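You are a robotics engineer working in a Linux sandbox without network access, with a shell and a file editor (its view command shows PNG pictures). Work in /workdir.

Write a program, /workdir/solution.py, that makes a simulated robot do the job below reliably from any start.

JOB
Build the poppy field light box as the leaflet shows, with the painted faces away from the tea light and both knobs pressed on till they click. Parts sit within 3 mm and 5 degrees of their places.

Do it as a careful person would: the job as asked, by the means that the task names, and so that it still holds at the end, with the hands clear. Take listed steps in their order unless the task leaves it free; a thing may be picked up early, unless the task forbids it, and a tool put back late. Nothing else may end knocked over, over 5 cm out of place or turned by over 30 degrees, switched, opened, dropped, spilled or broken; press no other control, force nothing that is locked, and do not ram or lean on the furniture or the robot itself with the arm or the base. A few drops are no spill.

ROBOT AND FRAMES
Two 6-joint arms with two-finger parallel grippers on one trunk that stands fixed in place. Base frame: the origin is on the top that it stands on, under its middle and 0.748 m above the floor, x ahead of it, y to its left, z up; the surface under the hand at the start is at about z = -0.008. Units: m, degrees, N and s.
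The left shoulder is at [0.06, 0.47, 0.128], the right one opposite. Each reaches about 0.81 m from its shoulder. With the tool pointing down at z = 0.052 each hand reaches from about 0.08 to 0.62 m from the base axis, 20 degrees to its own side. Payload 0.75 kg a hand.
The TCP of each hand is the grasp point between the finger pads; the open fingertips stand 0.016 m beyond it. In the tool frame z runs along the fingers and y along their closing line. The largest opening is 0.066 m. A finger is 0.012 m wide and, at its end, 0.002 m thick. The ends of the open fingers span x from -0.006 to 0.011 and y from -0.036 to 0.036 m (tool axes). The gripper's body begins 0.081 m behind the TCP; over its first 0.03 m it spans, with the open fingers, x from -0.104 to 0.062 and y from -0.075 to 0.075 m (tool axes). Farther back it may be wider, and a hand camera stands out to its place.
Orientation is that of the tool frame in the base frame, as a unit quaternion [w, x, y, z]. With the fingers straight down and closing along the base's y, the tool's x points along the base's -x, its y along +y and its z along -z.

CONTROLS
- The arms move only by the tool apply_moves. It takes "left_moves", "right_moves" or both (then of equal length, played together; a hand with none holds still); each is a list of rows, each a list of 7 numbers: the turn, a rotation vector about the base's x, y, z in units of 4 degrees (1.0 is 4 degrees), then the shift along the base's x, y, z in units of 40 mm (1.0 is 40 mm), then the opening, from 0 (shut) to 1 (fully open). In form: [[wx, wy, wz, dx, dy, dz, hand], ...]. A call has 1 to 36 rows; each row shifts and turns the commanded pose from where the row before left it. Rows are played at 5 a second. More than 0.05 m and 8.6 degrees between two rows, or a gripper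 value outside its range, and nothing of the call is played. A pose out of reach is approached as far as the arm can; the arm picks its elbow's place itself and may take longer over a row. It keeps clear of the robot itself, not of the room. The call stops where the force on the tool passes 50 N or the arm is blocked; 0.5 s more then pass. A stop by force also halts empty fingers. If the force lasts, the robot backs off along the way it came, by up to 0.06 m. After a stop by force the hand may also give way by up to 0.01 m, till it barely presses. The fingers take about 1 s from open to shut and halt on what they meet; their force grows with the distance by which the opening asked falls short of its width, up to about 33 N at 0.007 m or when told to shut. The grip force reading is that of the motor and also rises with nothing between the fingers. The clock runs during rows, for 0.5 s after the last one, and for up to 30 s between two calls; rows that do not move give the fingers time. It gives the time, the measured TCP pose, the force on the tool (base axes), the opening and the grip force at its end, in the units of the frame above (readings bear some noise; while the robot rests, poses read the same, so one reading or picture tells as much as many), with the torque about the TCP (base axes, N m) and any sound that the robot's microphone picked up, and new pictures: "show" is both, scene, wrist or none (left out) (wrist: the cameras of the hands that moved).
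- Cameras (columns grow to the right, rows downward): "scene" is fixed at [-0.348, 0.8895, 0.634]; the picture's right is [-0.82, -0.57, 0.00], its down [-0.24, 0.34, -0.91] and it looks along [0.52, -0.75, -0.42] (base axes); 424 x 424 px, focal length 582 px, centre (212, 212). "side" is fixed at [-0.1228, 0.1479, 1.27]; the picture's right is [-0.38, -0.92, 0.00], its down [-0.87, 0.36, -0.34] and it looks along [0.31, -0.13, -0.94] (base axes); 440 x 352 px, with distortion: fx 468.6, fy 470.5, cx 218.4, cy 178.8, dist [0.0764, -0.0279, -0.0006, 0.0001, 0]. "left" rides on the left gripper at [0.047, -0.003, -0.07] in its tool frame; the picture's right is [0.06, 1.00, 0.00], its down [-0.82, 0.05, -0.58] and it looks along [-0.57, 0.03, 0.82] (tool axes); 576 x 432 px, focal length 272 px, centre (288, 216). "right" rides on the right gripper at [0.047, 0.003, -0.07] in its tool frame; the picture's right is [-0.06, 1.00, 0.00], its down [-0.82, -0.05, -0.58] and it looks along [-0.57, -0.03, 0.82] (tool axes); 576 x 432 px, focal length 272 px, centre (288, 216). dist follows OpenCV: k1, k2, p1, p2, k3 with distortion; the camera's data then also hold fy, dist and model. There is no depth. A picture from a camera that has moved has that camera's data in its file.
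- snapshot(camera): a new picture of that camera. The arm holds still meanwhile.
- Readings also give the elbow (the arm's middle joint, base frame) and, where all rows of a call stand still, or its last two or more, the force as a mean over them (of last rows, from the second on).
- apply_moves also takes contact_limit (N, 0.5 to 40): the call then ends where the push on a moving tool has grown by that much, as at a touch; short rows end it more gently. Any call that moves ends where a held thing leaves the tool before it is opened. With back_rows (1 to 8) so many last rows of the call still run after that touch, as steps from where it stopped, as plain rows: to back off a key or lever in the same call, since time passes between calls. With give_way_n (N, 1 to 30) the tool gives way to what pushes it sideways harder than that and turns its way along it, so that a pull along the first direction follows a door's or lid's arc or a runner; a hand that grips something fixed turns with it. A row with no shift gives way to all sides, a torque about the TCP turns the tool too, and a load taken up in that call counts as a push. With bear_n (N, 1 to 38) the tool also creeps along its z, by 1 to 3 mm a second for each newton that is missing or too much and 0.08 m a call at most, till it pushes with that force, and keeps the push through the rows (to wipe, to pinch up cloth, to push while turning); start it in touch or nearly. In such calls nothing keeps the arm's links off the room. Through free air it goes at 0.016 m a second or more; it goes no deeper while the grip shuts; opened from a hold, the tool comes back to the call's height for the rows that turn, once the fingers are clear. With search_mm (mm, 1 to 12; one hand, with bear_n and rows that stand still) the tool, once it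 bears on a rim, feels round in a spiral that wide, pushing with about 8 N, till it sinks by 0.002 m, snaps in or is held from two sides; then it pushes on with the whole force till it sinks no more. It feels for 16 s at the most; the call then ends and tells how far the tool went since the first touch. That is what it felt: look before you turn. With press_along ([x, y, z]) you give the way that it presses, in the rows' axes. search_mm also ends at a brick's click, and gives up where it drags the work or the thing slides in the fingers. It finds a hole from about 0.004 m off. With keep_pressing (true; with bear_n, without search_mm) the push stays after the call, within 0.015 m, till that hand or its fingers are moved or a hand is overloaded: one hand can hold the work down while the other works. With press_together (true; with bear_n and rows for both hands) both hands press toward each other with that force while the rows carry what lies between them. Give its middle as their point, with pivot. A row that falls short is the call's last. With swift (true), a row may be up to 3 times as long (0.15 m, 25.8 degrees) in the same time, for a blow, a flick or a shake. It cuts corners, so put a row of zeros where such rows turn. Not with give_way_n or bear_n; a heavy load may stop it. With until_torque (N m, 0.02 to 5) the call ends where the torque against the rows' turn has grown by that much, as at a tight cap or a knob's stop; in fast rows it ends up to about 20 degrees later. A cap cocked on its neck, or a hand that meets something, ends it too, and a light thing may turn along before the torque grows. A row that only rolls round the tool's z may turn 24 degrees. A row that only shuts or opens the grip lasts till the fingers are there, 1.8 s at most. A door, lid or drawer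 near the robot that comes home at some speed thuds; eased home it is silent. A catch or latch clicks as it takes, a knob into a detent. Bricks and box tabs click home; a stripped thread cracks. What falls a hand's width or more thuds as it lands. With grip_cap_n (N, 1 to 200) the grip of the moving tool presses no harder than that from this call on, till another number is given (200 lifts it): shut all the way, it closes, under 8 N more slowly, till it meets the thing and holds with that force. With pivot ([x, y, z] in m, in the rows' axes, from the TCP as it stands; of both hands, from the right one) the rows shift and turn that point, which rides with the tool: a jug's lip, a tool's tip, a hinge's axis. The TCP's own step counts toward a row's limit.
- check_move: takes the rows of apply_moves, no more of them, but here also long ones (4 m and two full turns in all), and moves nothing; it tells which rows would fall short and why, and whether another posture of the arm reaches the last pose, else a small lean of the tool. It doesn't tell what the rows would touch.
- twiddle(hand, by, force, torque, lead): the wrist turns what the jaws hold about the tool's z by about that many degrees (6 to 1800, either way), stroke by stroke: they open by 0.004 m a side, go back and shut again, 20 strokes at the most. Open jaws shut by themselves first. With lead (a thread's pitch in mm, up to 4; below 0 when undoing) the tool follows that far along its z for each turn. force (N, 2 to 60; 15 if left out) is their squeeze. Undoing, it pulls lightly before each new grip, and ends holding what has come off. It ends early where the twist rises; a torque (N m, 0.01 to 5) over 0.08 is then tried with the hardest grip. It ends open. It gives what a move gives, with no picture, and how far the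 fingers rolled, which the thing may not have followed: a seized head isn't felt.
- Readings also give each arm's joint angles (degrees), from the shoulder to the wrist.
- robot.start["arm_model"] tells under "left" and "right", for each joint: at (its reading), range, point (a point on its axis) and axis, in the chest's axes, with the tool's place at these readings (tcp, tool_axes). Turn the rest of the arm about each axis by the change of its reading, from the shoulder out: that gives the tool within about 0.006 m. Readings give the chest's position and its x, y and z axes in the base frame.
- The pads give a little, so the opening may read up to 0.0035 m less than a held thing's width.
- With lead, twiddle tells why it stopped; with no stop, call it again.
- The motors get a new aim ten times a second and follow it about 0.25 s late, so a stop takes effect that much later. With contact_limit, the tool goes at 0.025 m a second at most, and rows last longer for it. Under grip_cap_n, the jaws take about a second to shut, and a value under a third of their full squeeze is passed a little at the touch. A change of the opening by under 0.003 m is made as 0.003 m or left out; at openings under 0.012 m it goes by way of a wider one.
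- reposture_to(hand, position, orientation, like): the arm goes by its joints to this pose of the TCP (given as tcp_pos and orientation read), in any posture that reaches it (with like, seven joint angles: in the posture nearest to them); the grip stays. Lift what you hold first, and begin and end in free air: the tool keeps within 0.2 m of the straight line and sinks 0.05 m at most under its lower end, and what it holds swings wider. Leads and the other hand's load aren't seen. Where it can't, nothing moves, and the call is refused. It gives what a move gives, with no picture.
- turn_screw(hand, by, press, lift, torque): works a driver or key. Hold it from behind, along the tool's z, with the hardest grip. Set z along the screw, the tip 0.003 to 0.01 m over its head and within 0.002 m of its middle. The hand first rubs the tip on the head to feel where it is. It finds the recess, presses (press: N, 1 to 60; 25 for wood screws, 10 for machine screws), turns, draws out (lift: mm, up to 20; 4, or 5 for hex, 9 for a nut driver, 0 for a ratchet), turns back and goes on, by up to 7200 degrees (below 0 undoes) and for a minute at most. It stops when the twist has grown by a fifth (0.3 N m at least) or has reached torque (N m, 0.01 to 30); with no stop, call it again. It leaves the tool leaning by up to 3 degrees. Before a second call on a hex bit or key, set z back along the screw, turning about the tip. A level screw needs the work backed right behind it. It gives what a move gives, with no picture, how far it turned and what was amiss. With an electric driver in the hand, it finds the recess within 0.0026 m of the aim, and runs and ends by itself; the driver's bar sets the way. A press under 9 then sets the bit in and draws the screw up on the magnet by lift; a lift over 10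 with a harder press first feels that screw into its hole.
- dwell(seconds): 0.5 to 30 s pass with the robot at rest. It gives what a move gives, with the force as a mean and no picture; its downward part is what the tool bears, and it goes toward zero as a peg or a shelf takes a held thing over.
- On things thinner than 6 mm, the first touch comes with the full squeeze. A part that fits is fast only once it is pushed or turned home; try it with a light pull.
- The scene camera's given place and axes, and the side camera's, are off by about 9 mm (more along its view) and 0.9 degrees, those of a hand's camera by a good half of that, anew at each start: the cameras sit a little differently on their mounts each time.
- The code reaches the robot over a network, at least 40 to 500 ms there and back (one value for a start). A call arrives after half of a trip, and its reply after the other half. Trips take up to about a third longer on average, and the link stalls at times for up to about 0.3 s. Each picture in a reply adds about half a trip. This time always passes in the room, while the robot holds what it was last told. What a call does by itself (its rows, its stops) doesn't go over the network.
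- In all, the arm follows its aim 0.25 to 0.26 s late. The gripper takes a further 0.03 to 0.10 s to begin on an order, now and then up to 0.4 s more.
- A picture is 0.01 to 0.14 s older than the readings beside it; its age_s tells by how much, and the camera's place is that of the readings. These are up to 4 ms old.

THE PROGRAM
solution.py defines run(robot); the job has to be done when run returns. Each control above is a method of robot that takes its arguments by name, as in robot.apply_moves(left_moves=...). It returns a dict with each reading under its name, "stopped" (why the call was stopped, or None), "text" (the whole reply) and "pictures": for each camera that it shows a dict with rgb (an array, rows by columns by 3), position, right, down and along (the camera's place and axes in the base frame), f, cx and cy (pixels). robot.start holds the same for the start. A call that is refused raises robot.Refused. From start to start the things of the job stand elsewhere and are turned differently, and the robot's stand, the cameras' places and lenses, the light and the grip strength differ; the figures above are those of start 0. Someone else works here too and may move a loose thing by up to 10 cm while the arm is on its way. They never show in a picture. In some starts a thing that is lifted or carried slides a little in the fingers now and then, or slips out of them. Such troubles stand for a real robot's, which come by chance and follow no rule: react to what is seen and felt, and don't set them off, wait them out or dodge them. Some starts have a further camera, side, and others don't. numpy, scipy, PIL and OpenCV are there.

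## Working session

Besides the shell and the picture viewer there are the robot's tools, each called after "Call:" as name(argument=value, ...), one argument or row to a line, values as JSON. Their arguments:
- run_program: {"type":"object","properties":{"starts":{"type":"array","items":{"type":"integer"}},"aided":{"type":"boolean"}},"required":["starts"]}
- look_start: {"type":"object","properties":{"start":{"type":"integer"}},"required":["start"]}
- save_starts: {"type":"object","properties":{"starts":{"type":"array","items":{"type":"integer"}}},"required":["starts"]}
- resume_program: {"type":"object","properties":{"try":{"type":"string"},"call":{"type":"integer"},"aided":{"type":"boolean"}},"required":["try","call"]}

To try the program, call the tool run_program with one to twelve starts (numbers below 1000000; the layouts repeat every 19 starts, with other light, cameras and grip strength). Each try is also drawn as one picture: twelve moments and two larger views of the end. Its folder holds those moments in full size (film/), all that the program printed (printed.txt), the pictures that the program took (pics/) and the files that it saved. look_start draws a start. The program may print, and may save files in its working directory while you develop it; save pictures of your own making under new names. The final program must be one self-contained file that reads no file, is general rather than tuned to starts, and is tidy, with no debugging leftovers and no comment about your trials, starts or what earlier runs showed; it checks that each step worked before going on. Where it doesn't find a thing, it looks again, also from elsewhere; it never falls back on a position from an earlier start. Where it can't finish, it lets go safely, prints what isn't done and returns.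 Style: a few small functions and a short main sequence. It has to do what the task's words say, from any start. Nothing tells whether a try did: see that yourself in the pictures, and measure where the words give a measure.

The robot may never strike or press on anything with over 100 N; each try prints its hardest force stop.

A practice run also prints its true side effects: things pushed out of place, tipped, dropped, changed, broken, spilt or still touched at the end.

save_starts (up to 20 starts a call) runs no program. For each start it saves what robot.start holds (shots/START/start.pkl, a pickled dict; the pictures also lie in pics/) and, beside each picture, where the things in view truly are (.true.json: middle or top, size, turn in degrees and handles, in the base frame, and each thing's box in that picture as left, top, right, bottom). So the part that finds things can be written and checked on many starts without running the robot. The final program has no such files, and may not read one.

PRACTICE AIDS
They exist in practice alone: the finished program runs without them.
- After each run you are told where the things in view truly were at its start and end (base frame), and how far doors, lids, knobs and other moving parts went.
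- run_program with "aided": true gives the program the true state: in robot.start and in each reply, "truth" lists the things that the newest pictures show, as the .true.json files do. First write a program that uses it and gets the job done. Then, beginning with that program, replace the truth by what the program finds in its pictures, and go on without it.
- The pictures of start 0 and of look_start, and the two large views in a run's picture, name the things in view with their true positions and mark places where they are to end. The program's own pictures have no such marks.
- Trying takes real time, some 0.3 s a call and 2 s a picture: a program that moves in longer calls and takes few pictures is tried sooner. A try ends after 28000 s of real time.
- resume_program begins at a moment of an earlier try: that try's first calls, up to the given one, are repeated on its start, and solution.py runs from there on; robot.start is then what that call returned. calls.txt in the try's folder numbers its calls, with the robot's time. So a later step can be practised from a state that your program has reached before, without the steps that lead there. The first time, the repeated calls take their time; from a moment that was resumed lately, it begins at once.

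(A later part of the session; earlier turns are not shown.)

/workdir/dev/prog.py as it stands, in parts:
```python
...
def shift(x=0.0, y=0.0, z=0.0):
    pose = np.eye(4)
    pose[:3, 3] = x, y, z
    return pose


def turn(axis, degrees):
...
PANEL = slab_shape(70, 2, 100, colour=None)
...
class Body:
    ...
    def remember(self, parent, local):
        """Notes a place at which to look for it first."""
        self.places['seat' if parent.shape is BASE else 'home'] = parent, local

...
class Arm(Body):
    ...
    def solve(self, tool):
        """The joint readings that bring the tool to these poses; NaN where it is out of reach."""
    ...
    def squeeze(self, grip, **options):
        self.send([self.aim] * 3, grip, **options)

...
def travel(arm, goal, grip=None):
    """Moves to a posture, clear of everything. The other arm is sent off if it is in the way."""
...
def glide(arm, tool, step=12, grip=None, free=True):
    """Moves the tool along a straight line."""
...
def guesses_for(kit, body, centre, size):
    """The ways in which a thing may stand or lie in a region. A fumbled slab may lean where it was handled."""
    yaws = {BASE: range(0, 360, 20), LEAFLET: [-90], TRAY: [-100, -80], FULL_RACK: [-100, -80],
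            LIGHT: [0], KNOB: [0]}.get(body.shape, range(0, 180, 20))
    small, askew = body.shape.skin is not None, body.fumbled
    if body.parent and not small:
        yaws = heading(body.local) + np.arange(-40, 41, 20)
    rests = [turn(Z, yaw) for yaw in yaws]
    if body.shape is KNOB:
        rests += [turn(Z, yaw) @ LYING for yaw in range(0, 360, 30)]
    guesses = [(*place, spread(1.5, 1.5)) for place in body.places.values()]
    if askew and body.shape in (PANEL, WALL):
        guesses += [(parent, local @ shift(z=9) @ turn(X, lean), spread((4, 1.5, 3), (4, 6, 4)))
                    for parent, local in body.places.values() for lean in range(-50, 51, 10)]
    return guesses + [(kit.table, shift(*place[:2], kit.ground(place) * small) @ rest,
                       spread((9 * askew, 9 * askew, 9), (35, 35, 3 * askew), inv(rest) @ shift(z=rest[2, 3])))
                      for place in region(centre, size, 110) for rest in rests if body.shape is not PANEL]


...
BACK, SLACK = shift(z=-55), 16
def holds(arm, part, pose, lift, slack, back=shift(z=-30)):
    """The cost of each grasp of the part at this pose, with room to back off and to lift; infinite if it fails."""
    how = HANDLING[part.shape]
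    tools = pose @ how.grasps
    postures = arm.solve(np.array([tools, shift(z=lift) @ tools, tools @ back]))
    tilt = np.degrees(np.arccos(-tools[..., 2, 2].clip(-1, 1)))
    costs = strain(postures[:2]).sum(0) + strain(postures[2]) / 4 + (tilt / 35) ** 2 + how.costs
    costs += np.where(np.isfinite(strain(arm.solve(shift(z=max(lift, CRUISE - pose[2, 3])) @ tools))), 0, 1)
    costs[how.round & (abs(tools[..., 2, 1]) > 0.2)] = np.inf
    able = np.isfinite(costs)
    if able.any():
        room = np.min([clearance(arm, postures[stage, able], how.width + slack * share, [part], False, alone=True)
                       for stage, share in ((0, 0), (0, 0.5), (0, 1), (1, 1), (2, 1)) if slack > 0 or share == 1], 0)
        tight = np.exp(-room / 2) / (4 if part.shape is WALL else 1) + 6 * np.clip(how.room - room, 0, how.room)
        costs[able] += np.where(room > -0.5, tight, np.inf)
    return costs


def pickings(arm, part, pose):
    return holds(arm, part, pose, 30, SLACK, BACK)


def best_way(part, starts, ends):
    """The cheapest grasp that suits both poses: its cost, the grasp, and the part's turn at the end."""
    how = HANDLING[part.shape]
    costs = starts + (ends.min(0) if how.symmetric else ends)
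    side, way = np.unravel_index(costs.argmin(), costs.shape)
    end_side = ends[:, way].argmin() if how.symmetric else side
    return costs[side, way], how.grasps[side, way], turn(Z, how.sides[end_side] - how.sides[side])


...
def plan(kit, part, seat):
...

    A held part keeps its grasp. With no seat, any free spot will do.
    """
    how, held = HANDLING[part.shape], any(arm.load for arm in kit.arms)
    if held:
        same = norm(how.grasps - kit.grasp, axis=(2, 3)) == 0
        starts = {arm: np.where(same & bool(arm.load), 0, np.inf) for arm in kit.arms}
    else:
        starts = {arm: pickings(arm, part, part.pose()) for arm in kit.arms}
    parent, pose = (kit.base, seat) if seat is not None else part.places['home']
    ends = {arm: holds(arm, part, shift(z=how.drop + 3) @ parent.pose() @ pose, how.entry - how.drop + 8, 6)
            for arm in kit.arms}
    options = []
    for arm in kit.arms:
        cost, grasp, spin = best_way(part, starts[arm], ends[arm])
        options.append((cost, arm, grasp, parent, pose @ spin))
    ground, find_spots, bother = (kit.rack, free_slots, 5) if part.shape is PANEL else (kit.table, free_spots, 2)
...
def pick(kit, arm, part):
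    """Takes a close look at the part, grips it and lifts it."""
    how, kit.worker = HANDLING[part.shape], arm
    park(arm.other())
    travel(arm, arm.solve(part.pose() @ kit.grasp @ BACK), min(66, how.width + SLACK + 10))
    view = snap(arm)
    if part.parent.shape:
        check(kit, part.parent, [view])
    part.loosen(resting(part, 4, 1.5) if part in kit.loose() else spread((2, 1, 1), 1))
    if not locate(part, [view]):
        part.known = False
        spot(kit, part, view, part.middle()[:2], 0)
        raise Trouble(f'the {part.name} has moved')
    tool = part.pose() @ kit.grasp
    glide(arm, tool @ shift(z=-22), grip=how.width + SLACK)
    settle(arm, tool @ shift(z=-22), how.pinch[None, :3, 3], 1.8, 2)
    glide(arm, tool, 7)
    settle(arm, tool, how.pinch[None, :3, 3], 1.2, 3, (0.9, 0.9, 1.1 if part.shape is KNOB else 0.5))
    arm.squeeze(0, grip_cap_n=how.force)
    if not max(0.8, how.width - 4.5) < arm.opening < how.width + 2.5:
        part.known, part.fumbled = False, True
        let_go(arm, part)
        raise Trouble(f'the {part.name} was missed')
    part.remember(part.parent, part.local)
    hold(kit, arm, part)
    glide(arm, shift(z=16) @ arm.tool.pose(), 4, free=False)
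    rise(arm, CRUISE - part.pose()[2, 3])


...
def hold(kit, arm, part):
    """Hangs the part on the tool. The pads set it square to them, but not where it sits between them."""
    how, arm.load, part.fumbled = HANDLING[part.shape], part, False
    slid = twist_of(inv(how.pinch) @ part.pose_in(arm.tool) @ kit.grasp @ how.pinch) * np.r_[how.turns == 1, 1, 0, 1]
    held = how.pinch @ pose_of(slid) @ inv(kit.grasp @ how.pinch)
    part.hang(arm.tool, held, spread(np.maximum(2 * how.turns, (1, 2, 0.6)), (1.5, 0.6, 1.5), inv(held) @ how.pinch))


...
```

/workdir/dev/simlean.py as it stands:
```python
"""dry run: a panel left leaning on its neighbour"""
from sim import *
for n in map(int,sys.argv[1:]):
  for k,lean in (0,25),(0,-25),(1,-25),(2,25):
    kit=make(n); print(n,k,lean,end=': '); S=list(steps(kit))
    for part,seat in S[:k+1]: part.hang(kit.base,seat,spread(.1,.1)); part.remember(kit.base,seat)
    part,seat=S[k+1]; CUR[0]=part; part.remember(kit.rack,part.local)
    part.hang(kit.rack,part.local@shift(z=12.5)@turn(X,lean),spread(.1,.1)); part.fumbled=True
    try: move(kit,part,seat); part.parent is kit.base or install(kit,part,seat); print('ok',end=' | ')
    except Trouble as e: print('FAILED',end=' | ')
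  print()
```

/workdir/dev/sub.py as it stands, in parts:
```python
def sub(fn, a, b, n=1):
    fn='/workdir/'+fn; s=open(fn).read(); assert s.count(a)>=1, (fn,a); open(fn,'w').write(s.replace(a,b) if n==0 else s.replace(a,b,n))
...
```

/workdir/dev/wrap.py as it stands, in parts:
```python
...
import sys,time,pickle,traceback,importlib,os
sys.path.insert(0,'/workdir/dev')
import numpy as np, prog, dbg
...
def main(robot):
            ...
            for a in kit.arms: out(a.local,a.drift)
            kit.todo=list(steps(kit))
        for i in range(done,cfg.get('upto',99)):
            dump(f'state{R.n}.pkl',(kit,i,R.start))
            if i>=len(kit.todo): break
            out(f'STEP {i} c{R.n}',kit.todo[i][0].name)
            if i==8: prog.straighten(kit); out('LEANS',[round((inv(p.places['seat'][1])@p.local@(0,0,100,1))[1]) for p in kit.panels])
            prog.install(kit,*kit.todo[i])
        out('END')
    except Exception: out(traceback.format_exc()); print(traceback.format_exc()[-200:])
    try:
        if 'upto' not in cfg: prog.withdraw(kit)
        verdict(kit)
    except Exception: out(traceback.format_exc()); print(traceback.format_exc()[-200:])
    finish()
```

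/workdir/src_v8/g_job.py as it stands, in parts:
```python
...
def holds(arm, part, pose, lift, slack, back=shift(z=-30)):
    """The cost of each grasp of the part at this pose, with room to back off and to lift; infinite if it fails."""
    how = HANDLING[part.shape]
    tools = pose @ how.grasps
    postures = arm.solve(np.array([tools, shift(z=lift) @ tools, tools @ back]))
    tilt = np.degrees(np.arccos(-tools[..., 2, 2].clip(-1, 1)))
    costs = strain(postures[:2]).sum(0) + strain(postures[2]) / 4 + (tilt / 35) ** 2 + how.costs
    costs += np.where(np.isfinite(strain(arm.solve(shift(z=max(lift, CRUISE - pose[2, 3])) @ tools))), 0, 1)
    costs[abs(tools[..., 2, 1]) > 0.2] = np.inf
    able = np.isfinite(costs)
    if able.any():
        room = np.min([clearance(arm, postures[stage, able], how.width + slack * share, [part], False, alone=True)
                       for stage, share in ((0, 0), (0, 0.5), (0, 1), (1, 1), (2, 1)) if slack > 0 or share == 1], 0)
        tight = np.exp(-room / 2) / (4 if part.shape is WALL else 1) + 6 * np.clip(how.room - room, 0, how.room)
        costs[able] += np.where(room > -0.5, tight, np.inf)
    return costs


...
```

```bash
cd /workdir && cp src_v8/g_job.py src/g_job.py && cat > /tmp/e3.py <<'E'
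import sys; sys.path.insert(0,'/workdir/dev')
from sub import *
H='src/h_handle.py'; G='src/g_job.py'; F='src/f_survey.py'
sub(G,'costs[abs(tools[..., 2, 1]) > 0.2] = np.inf','costs[how.round & (abs(tools[..., 2, 1]) > 0.2)] = np.inf')
sub(G,'''def best_way(''','''def righting(part):
    """The poses for which the open hand is set in turn: a leaning panel is met at its top and stroked upright."""
    pose = part.pose()
    lean = np.degrees(np.arctan2(pose[2, 1], pose[2, 2]))
    if part.shape is not PANEL or not 8 < abs(lean) < 32:
        return [pose]
    arc = [pose @ turn(X, left - lean) @ shift(z=100) @ turn(X, -left) for left in np.linspace(lean, 0, 4)]
    return [*arc @ shift(z=-91.5), arc[-1] @ shift(z=-105)]


def best_way(''')
sub(G,'pickings(arm, part, part.pose()) for','pickings(arm, part, righting(part)[-1]) for')
sub(H,'travel(arm, arm.solve(part.pose() @ kit.grasp @ BACK)','travel(arm, arm.solve(righting(part)[0] @ kit.grasp @ BACK)')
sub(H,'    tool = part.pose() @ kit.grasp\n','    tool, *stroke = righting(part) @ kit.grasp\n')
sub(H,'''    arm.squeeze(0, grip_cap_n=how.force)
''','''    for tool in stroke:
        glide(arm, tool, 3, free=False)
    arm.squeeze(0, grip_cap_n=how.force)
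''')
sub(H,'''    part.remember(part.parent, part.local)
    hold(''','''    part.local = inv(part.parent.pose()) @ righting(part)[-1]
    part.remember(part.parent, part.local)
    hold(''')
sub(F,'range(-50, 51, 10)]','range(-30, 31, 10)]')
E
python /tmp/e3.py && bash dev/build.sh; awk 'length>120' dev/prog.py
cd dev; OMP_NUM_THREADS=1 python simlean.py 18 0 > o1.txt 2>&1 & cd /workdir/dev; OMP_NUM_THREADS=1 FROM=9 python sim.py $(seq 19 37) > o2.txt 2>&1; wait; cat o1.txt o2.txt | cut -c1-200; cp sol_wrap.py ../solution.py
sed -i "s/^        out('END')/        kit.light.loosen(spread(6,2)); out(f'RECHECK c{R.n}'); prog.install(kit,*kit.todo[0])\n        out('END')/" wrap.py; grep -n RECHECK wrap.py
```

```text
18 0 25: bl:l27/10 [no free way fo]FAILED | 18 0 -25: bl:l27/10 ok | 18 1 -25: pu:l27/10 ok | 18 2 25: ye:l32/20 ok | 
0 0 25: bl:l27/10 ok | 0 0 -25: bl:l27/10 ok | 0 1 -25: pu:l25/0 ok | 0 2 25: ye:l25/0 ok | 
19: kn:r33/50d11.5g3.0 kn:r0/0d11.5g11.8 3s
20: kn:r33/50d11.5g3.0 kn:r10/10d11.5g11.0 3s
21: kn:r3/80d11.5g3.3 kn:r10/10d11.5g11.0 5s
22: kn:r0/0d11.5g11.8 kn:r0/0d11.5g11.8 4s
23: kn:r7/7d11.5g1.7>[ 188 -170] kn:r33/50d11.5g3.0 kn:r33/50d11.5g3.0 8s
24: kn:r30/30d11.5g9.7 kn:r0/0d11.5g11.8 3s
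25: kn:r0/0d11.5g11.8 kn:r10/10d11.5g11.0 4s
26: kn:r23/60d11.5g3.5 kn:r0/0d11.5g11.8 4s
27: kn:r10/10d11.5g11.0 kn:r0/0d11.5g11.8 3s
28: kn:r3/3d11.5g5.0>[ 188 -170] kn:r33/50d11.5g3.0 kn:r43/40d11.5g2.7 9s
29: kn:r20/20d11.5g10.3 kn:r3/3d13.0g3.0>[ 228 -190] kn:r33/50d11.5g3.0 10s
30: kn:r33/50d11.5g3.0 kn:r0/0d11.5g11.8 4s
31: kn:r30/30d11.5g9.7 kn:r7/7d13.0g3.9>[ 248 -190] kn:r33/50d11.5g3.0 8s
32: kn:r3/3d13.0g3.0>[ 220 -182] kn:l33/50d11.5g3.0 kn:r7/7d13.0g3.3>[ 260 -182] kn:l33/50d11.5g3.0 15s
33: kn:r33/50d11.5g3.0 kn:r3/3d13.0g3.0>[ 188 -150] kn:r33/50d11.5g3.0 8s
34: kn:r20/20d11.5g10.3 kn:r3/3d13.0g3.0>[400 -82] kn:l33/50d11.5g3.0 8s
35: kn:r20/20d11.5g10.3 kn:r0/0d11.5g11.8 3s
36: kn:r10/10d11.5g11.0 kn:r3/80d11.5g4.9 7s
37: kn:r0/0d11.5g11.8 kn:r10/10d11.5g11.0 3s
126:        kit.light.loosen(spread(6,2)); out(f'RECHECK c{R.n}'); prog.install(kit,*kit.todo[0])
```

Call:
run_program(
  starts=[1234,683804],
  aided=true,
)

```text
start 1234: the program ran to its end; ended at 1083 s after 426 calls; force stops 0; side effects: none; picture: runs/031_start1234/film.png
truly, at the start (base frame, m): grooved base middle [0.291, 0.004, 0.059], turned -3.0 degrees; green grass panel middle [0.273, 0.228, 0.052], turned -96.0 degrees; red poppy panel middle [0.166, 0.24, 0.052], turned -96.0 degrees; yellow wheat panel middle [0.309, 0.224, 0.052], turned -96.0 degrees; purple hill panel middle [0.237, 0.232, 0.052], turned -96.0 degrees; blue sky panel middle [0.201, 0.236, 0.052], turned -96.0 degrees; side wall middle [0.346, -0.136, 0.046], turned -87.0 degrees; side wall middle [0.349, -0.188, 0.046], turned -87.0 degrees; case roof middle [0.215, -0.226, 0.014], turned -87.0 degrees; electric tea light middle [0.393, -0.304, 0.02], turned 162.0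 degrees; dark wooden knob middle [0.319, -0.248, 0.014], turned -87.0 degrees; dark wooden knob middle [0.322, -0.302, 0.014], turned -87.0 degrees; light box leaflet middle [0.514, 0.029, 0.129], turned -87.0 degrees; napkin middle [0.391, -0.427, 0.023], its own corners [[0.403, -0.347, -0.002], [0.492, -0.471, 0.003], [0.362, -0.531, -0.004], [0.258, -0.39, -0.003]], 31% lying open; case parts board middle [0.283, -0.222, 0.004], turned -87.0 degrees; cut-out board middle [0.237, 0.232, 0.005], turned -96.0 degrees
truly, at the end (base frame, m): grooved base middle [0.291, 0.004, 0.059], turned -3.0 degrees; green grass panel middle [0.288, -0.061, 0.054], turned -3.0 degrees; red poppy panel middle [0.29, -0.041, 0.054], turned -3.0 degrees; yellow wheat panel middle [0.29, -0.021, 0.054], turned -3.0 degrees; purple hill panel middle [0.291, -0.001, 0.054], turned -3.0 degrees; blue sky panel middle [0.293, 0.019, 0.054], turned -3.0 degrees; side wall middle [0.21, -0.017, 0.06], turned -3.0 degrees; side wall middle [0.369, -0.025, 0.06], turned -3.0 degrees; case roof middle [0.29, -0.022, 0.117], turned 177.0 degrees; electric tea light middle [0.294, 0.058, 0.022], turned -121.0 degrees; dark wooden knob middle [0.318, -0.248, 0.014], turned -87.0 degrees; dark wooden knob middle [0.21, -0.017, 0.124], turned -10.0 degrees; napkin middle [0.391, -0.427, 0.023], its own corners [[0.403, -0.347, -0.002], [0.492, -0.471, 0.003], [0.362, -0.531, -0.004], [0.258, -0.39, -0.003]], 31% lying open; yellow t-shirt middle [0.319, 0.456, 0.018], its own corners (two of the hem, then the upper outer ends) [[0.294, 0.407, -0.003], [0.261, 0.466, -0.002], [0.288, 0.503, -0.003], [0.391, 0.382, -0.003]], the middle of its top edge [0.31, 0.485, 0.026], 29% lying open; case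 parts board middle [0.283, -0.222, 0.004], turned -87.0 degrees; cut-out board middle [0.237, 0.232, 0.005], turned -96.0 degrees
^^^^^^^
  File "/workdir/dev/wrap.py", line 43, in g
    if after: after(r,x,*a,**k)
              ~~~~~^^^^^^^^^^^^
TypeError: main.<locals>.<lambda>() missing 1 required positional argument: 'part'

RESULT te1.7 bl1.2 pu0.3 ye0.3 re1.4 gr0.4 si0.4 si0.7 ro1.1 kn0.3 kn159.8  clicks 1
calls 426 pics 101 sim 1082 real 1018 cpu 69

start 683804: the program ran to its end; ended at 899 s after 371 calls; force stops 0; side effects: none; picture: runs/031_start683804/film.png
truly, at the start (base frame, m): grooved base middle [0.272, 0.019, 0.058], turned -173.0 degrees; green grass panel middle [0.287, 0.223, 0.051], turned -92.0 degrees; red poppy panel middle [0.179, 0.226, 0.051], turned -92.0 degrees; yellow wheat panel middle [0.323, 0.222, 0.051], turned -92.0 degrees; purple hill panel middle [0.251, 0.224, 0.051], turned -92.0 degrees; blue sky panel middle [0.215, 0.225, 0.051], turned -92.0 degrees; side wall middle [0.328, -0.148, 0.045], turned -92.0 degrees; side wall middle [0.327, -0.2, 0.045], turned -92.0 degrees; case roof middle [0.19, -0.226, 0.013], turned -92.0 degrees; electric tea light middle [0.324, -0.27, 0.019], turned 46.0 degrees; dark wooden knob middle [0.33, -0.325, 0.01], turned 22.0 degrees; dark wooden knob middle [0.266, -0.317, 0.01], turned -143.0 degrees; napkin middle [0.348, -0.442, 0.022], its own corners [[0.367, -0.363, -0.003], [0.445, -0.494, 0.002], [0.311, -0.543, -0.005], [0.219, -0.393, -0.005]], 31% lying open; case parts board middle [0.258, -0.228, 0.003], turned -92.0 degrees; light box leaflet middle [0.511, 0.022, 0.127], turned -91.0 degrees; cut-out board middle [0.251, 0.224, 0.004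], turned -92.0 degrees
truly, at the end (base frame, m): grooved base middle [0.272, 0.019, 0.058], turned -173.0 degrees; green grass panel middle [0.263, 0.084, 0.053], turned -173.0 degrees; red poppy panel middle [0.266, 0.064, 0.053], turned -173.0 degrees; yellow wheat panel middle [0.268, 0.044, 0.053], turned -173.0 degrees; purple hill panel middle [0.272, 0.024, 0.053], turned -172.0 degrees; blue sky panel middle [0.273, 0.004, 0.053], turned -173.0 degrees; side wall middle [0.349, 0.054, 0.059], turned 7.0 degrees; side wall middle [0.189, 0.034, 0.059], turned -174.0 degrees; case roof middle [0.27, 0.043, 0.116], turned 7.0 degrees; electric tea light middle [0.279, -0.034, 0.021], turned -108.0 degrees; dark wooden knob middle [0.328, -0.326, 0.01], turned 21.0 degrees; dark wooden knob middle [0.348, 0.054, 0.123], turned -96.0 degrees; napkin middle [0.348, -0.442, 0.022], its own corners [[0.367, -0.363, -0.003], [0.445, -0.494, 0.002], [0.311, -0.543, -0.005], [0.219, -0.393, -0.005]], 31% lying open; yellow t-shirt middle [0.351, 0.445, 0.017], its own corners (two of the hem, then the upper outer ends) [[0.322, 0.398, -0.004], [0.294, 0.459, -0.004], [0.323, 0.493, -0.004], [0.417, 0.364, -0.004]], the middle of its top edge [0.344, 0.474, 0.025], 29% lying open; cut-out board middle [0.251, 0.224, 0.004], turned -92.0 degrees; case parts board middle [0.258, -0.229, 0.003], turned -92.0 degrees
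^^^^^^^
  File "/workdir/dev/wrap.py", line 43, in g
    if after: after(r,x,*a,**k)
              ~~~~~^^^^^^^^^^^^
TypeError: main.<locals>.<lambda>() missing 1 required positional argument: 'part'

RESULT te1.8 bl0.8 pu0.6 ye1.0 re0.6 gr1.2 si0.8 si0.6 ro1.3 kn0.6 kn159.7  clicks 1
calls 371 pics 97 sim 898 real 828 cpu 54
```

```bash
cd /workdir && cp dev/final_v8.py solution.py; grep -H "left the tool\|TROUBLE\|thud\|PRESS" runs/031_*/dev.txt | cut -c6-150 | head -20; for d in runs/031_*; do awk '/^RECHECK/,/^END/' $d/dev.txt | cut -c1-130; done
```

```text
(no output)
```

```bash
cd /workdir && cat dev/wrap.py && cat dev/build.sh && cat dev/sol_wrap.py && ls src && wc -l dev/prog.py dev/final_v8.py && diff dev/final_v8.py dev/prog.py
```

```text
"""dev wrapper: logs calls and the state at each picture"""
import sys,time,pickle,traceback,importlib,os
sys.path.insert(0,'/workdir/dev')
import numpy as np, prog, dbg
from prog import *
T0=time.time(); C0=time.process_time()
class Log:
    def __init__(s,robot): s._r=robot; s.start=robot.start; s.Refused=robot.Refused; s.n=0; s.clock=0; s.pics=0
    def __getattr__(s,name):
        if name.startswith('_'): raise AttributeError(name)
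        f=getattr(s._r,name)
        def g(**kw):
            o=f(**kw); s.n+=1; s.clock=o.get('clock',s.clock); s.pics+=name=='snapshot'
            extra=[l for l in o['text'].split('\n') if l and not l.startswith(('left_','right_','left joints','right joints','clock','chest','hardest','stops so','head pan'))] if name!='snapshot' else []
            if extra: out('   !',s.n,extra)
            if name=='snapshot': watch_truth(o)
            if s.n>1300: raise RuntimeError('too long')
            CALLS.append((s.n,name,kw,{k:v for k,v in o.items() if k!='pictures'})); return o
        return g
CALLS=[]; R=None; F=None; EV=[0]
def out(*a,show=False):
    print(*a,file=F,flush=True)
    if show: print(*a)
class Pk(pickle.Pickler):
    def persistent_id(s,o):
        if isinstance(o,Log): return 'robot'
        if isinstance(o,Shape): return next(k for k,v in vars(prog).items() if v is o)
class Un(pickle.Unpickler):
    robot=None
    def persistent_load(s,k): return s.robot if k=='robot' else getattr(prog,k)
def dump(fn,o):
    with open(fn,'wb') as f: Pk(f).dump(o)
def load(fn,robot=None):
    u=Un(open(fn,'rb')); u.robot=robot; return u.load()
prog.View.__getstate__=lambda s:{**s.__dict__,'cache':{},'rgb':s.rgb.astype(np.uint8)}
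prog.View.__setstate__=lambda s,d:s.__dict__.update(d,rgb=np.float32(d['rgb']))
prog.Body.fumbled=False
def hook(name,after=None,before=None):
    f=getattr(prog,name)
    def g(*a,**k):
        x=before(*a,**k) if before else None
        r=f(*a,**k)
        if after: after(r,x,*a,**k)
        return r
    setattr(prog,name,g)
def b_locate(body,views,guesses=(),*a,**k):
    EV[0]+=1; dump(f'ev{EV[0]:03d}.pkl',(body,views,guesses,a,k)); return time.process_time()
def a_locate(r,t,body,views,guesses=None,*a,**k):
    out(f'  ev{EV[0]:03d} c{R.n}','+'.join(v.arm.side[0] for v in views),'G%d'%len(guesses) if guesses else '','ok ' if r else 'BAD',dbg.say(body,body.parent),'on',body.parent and body.parent.name,'n',[len(v.edges_of(body)) for v in views],f'S{getattr(body,"surprise",0):.0f} {time.process_time()-t:.1f}s')
def setup(robot):
    global R,F
    R=Log(robot); F=open('dev.txt','w')
    hook('locate',a_locate,b_locate)
    hook('settle',lambda r,n,*a,**k: out(f'  settle {r:.2f} in {R.n-n}'),lambda *a,**k:R.n)
    hook('travel',lambda r,x,arm,goal,*a,**k: out(f'  travel c{R.n}',arm.side,arm.q.round(0),'err',(arm.q-goal).round(1)))
    ini=Trouble.__init__
    Trouble.__init__=lambda s,m:(out('  TROUBLE',R.n,m),ini(s,m))[0]
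    return R
def finish():
    pickle.dump(CALLS,open('calls.pkl','wb')); out(f'calls {R.n} pics {R.pics} sim {R.clock:.0f} real {time.time()-T0:.0f} cpu {time.process_time()-C0:.0f}',show=True)
SEEN={}
def watch_truth(o):
    ts=o.get('truth') or []
    for t in ts:
        c=np.array(t['centre'])*1000; old=SEEN.setdefault(t['name'],[]); two=any(k in t['name'] for k in('knob','side wall'))
        if any(norm(c-p)<1.6 for p in old): continue
        held=KIT and KIT[0].part and KIT[0].worker.load and KEY.get(KIT[0].part.name,'#') in t['name']
        if held: continue
        if len(old)>two: out(f'  MOVED c{R.n}',t['name'][:14],(c-min(old,key=lambda p:norm(c-p))).round(0),'at',c.round(0),'yaw',t.get('yaw'),'tilt',t.get('tilt'))
        if two: old.append(c)
        else: old[:]=[c]
KIT=[]
KEY={'base':'grooved','tea light':'tea light','roof':'roof','side wall':'side wall','knob':'knob','blue panel':'blue sky','purple panel':'purple hill','yellow panel':'wheat','red panel':'poppy p','green panel':'grass'}
def verdict(kit):
    ts=R.snapshot(camera='scene').get('truth') or []
    try: ts=ts+(R.snapshot(camera='side').get('truth') or [])
    except Exception: pass
    b=[t for t in ts if 'grooved' in t['name']]
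    if not b: return
    B=shift(*np.array(b[0]['centre'])*1000-(0,0,63))@turn(Z,b[0]['yaw']); s=''
    for part,seat in steps(kit):
        want=carry(seat,part.shape.middle[None])[0]+(0,0,9*(part is kit.roof))
        c=[(carry(inv(B),np.array([t['centre']])*1000)[0]-want,t) for t in ts if KEY.get(part.name,'#') in t['name']]
        if not c: s+=part.name[:2]+'? '; continue
        d,t=min(c,key=lambda c:norm(c[0])); s+=f"{part.name[:2]}{norm(d):.1f}"+(f"/{t['tilt']:.0f}" if t['tilt']>0.9 else '')+' '; out('  VERDICT',part.name,d.round(1),t['yaw']-b[0]['yaw'],t['tilt'])
    out('RESULT',s,'clicks',len(kit.clicked),show=True)
def main(robot):
    import json
    cfg=json.load(open('/workdir/dev/cfg.json'))
    R=setup(robot)
    def lo(r,x,arm,part,place,tol=None):
        d=inv(place)@part.pose(); out(f' lower c{R.n} z{(inv(arm.scene.base.pose())@place)[2,3]:.1f} err',d[:3,3].round(1),np.degrees(twist_of(d)[:3]).round(1))
    hook('lower',lambda r,n,*a:(lo(r,n,*a),out(f' NUDGE {R.n-n} {r}') if R.n-n>1 else 0),lambda *a:R.n); hook('align',lo)
    hook('touch',lambda r,x,kit,part,pose: out(' TOUCH',part.name))
    hook('offset',lambda r,x,part,place: out(f' OFFSET c{R.n} {part.name} aside {r[0]:.1f} above {r[1]:.1f}'))
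    hook('press',lambda r,x,kit,arm,part: out(f' PRESS {R.n-x-1} {part in kit.clicked}'),lambda *a:R.n)
    hook('enter',lambda r,x,*a: r or out(' RETRY'))
    def pl(r,x,kit,part,seat):
        arm,par,p=r; out(f'PLAN c{R.n}',part.name,arm.side,'tilt %.0f/%.0f'%tuple(np.degrees(np.arccos(-.99999*(q@kit.grasp)[2,2])) for q in (part.pose(),par.pose()@p)),par.name,p[:3,3].round())
    hook('plan',pl)
    def me(r,x,kit,arm,part,*a,**k):
        out(f' measure c{R.n} in base',part.pose_in(kit.base)[:3,3].round(1),'in tool',part.local[:3,3].round(1))
        ts=CALLS[-1][3].get('truth') or []; g=lambda b:[min(c,key=lambda c:norm(c-b.middle()))-b.middle() for c in [[np.array(t['centre'])*1000 for t in ts if KEY[b.name] in t['name']]] if c]
        if g(part) and g(kit.base): out(' BIAS',part.name.split()[-1],int(bool(k)),*((g(part)[0]-g(kit.base)[0])@kit.base.pose()[:3,:3]).round(1))
    hook('measure',me)
    sq=Arm.squeeze
    def squeeze(s,grip,**k):
        sq(s,grip,**k); out(f' squeeze c{R.n} {grip:.0f} -> {s.opening:.1f} F',CALLS[-1][3][s.side+'_finger_force'])
    Arm.squeeze=squeeze
    kit=None
    try:
        if cfg.get('state'):
            kit,done,start=load(cfg['state'],R); R.start=start; R.n=int(cfg['state'].split('state')[-1][:-4]); KIT.append(kit)
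        else:
            kit=Kit(R); done=0; KIT.append(kit)
            prog.survey(kit)
            for b in kit.things(): out(dbg.say(b))
            for a in kit.arms: out(a.local,a.drift)
            kit.todo=list(steps(kit))
        for i in range(done,cfg.get('upto',99)):
            dump(f'state{R.n}.pkl',(kit,i,R.start))
            if i>=len(kit.todo): break
            out(f'STEP {i} c{R.n}',kit.todo[i][0].name)
            if i==8: prog.straighten(kit); out('LEANS',[round((inv(p.places['seat'][1])@p.local@(0,0,100,1))[1]) for p in kit.panels])
            prog.install(kit,*kit.todo[i])
        kit.light.loosen(spread(6,2)); out(f'RECHECK c{R.n}'); prog.install(kit,*kit.todo[0])
        out('END')
    except Exception: out(traceback.format_exc()); print(traceback.format_exc()[-200:])
    try:
        if 'upto' not in cfg: prog.withdraw(kit)
        verdict(kit)
    except Exception: out(traceback.format_exc()); print(traceback.format_exc()[-200:])
    finish()
#!/bin/bash
cd /workdir/src && cat [a-z]_*.py > /workdir/dev/prog.py
import os, sys
os.environ['OMP_NUM_THREADS']=os.environ['OPENBLAS_NUM_THREADS']='1'
sys.path.insert(0,'/workdir/dev')
import wrap
def run(robot): wrap.main(robot)
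a_geom.py
b_scene.py
c_arm.py
d_vision.py
e_motion.py
f_survey.py
g_job.py
h_handle.py
z_main.py
  1661 dev/prog.py
  1641 dev/final_v8.py
  3302 total
967c967
<     """The ways in which a thing may stand or lie in a region."""
---
>     """The ways in which a thing may stand or lie in a region. A fumbled slab may lean where it was handled."""
976a977,979
>     if askew and body.shape in (PANEL, WALL):
>         guesses += [(parent, local @ shift(z=9) @ turn(X, lean), spread((4, 1.5, 3), (4, 6, 4)))
>                     for parent, local in body.places.values() for lean in range(-30, 31, 10)]
998c1001
<     lift = ground - round(foot[2] / FLOOR) * FLOOR
---
>     lift = ground - FLOOR * (foot[2] > FLOOR / 2)
1192c1195
<     costs[abs(tools[..., 2, 1]) > 0.2] = np.inf
---
>     costs[how.round & (abs(tools[..., 2, 1]) > 0.2)] = np.inf
1205a1209,1218
> def righting(part):
>     """The poses for which the open hand is set in turn: a leaning panel is met at its top and stroked upright."""
>     pose = part.pose()
>     lean = np.degrees(np.arctan2(pose[2, 1], pose[2, 2]))
>     if part.shape is not PANEL or not 8 < abs(lean) < 32:
>         return [pose]
>     arc = [pose @ turn(X, left - lean) @ shift(z=100) @ turn(X, -left) for left in np.linspace(lean, 0, 4)]
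>     return [*arc @ shift(z=-91.5), arc[-1] @ shift(z=-105)]
> 
> 
1247c1260
<         starts = {arm: pickings(arm, part, part.pose()) for arm in kit.arms}
---
>         starts = {arm: pickings(arm, part, righting(part)[-1]) for arm in kit.arms}
1314c1327
<     travel(arm, arm.solve(part.pose() @ kit.grasp @ BACK), min(66, how.width + SLACK + 10))
---
>     travel(arm, arm.solve(righting(part)[0] @ kit.grasp @ BACK), min(66, how.width + SLACK + 10))
1318c1331
<     part.loosen(resting(part, 4, 1.5) if part in kit.loose() else spread(1, 1))
---
>     part.loosen(resting(part, 4, 1.5) if part in kit.loose() else spread((2, 1, 1), 1))
1323c1336
<     tool = part.pose() @ kit.grasp
---
>     tool, *stroke = righting(part) @ kit.grasp
1327a1341,1342
>     for tool in stroke:
>         glide(arm, tool, 3, free=False)
1332a1348
>     part.local = inv(part.parent.pose()) @ righting(part)[-1]
1443c1459
<     """Lowers the held part into its seat, or onto a free spot, and lets go. A knob is pressed on first."""
---
>     """Lowers the held part into its seat, or onto a free spot, and lets go."""
1466,1467d1481
<     if part.shape is KNOB and parent is kit.base:
<         press(kit, arm, part)
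1474,1482d1487
< def press(kit, arm, knob):
<     """Pushes down on the knob, harder and harder till it clicks or the fingers slide, and eases off."""
<     start, height = arm.q, arm.tool.pose()[2, 3]
<     for force in 12, 20, 28, 35, 42:
<         if knob not in kit.clicked and arm.tool.pose()[2, 3] > height - (5 if arm.load else 9):
<             arm.push(start, knob.middle(), force)
<     arm.push(arm.q, knob.middle(), 0)
< 
< 
1503a1509,1518
> def press(kit, knob):
>     """Pushes on the knob with shut fingertips, harder and harder till it clicks or they slide, and eases off."""
>     arm = touch(kit, knob, shift(z=14) @ knob.local)
>     start, height = arm.q, arm.tool.pose()[2, 3]
>     for force in 12, 20, 28, 35, 42:
>         if knob not in kit.clicked and arm.tool.pose()[2, 3] > height - 9:
>             arm.push(start, knob.middle(), force)
>     arm.push(arm.q, knob.middle(), 0)
> 
> 
1542c1557
<             if max(offset(part, kit.base.pose() @ seat)) < (4 if part.shape is KNOB else 2.3):
---
>             if max(offset(part, kit.base.pose() @ seat)) < (4 if HANDLING[part.shape].round else 2.3):
1583c1598
<                 press(kit, touch(kit, part, shift(z=14) @ part.local), part)
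---
>                 press(kit, part)
1590a1606,1608
> RECESS = shift(0, 54, 9)
> 
> 
1593c1611
<     yield kit.light, shift(0, 54, 9)
---
>     yield kit.light, RECESS
1637a1656,1657
>         kit.light.loosen(spread(6, 2))  # nothing holds it down, so it may have been jolted
>         install(kit, kit.light, RECESS)
```

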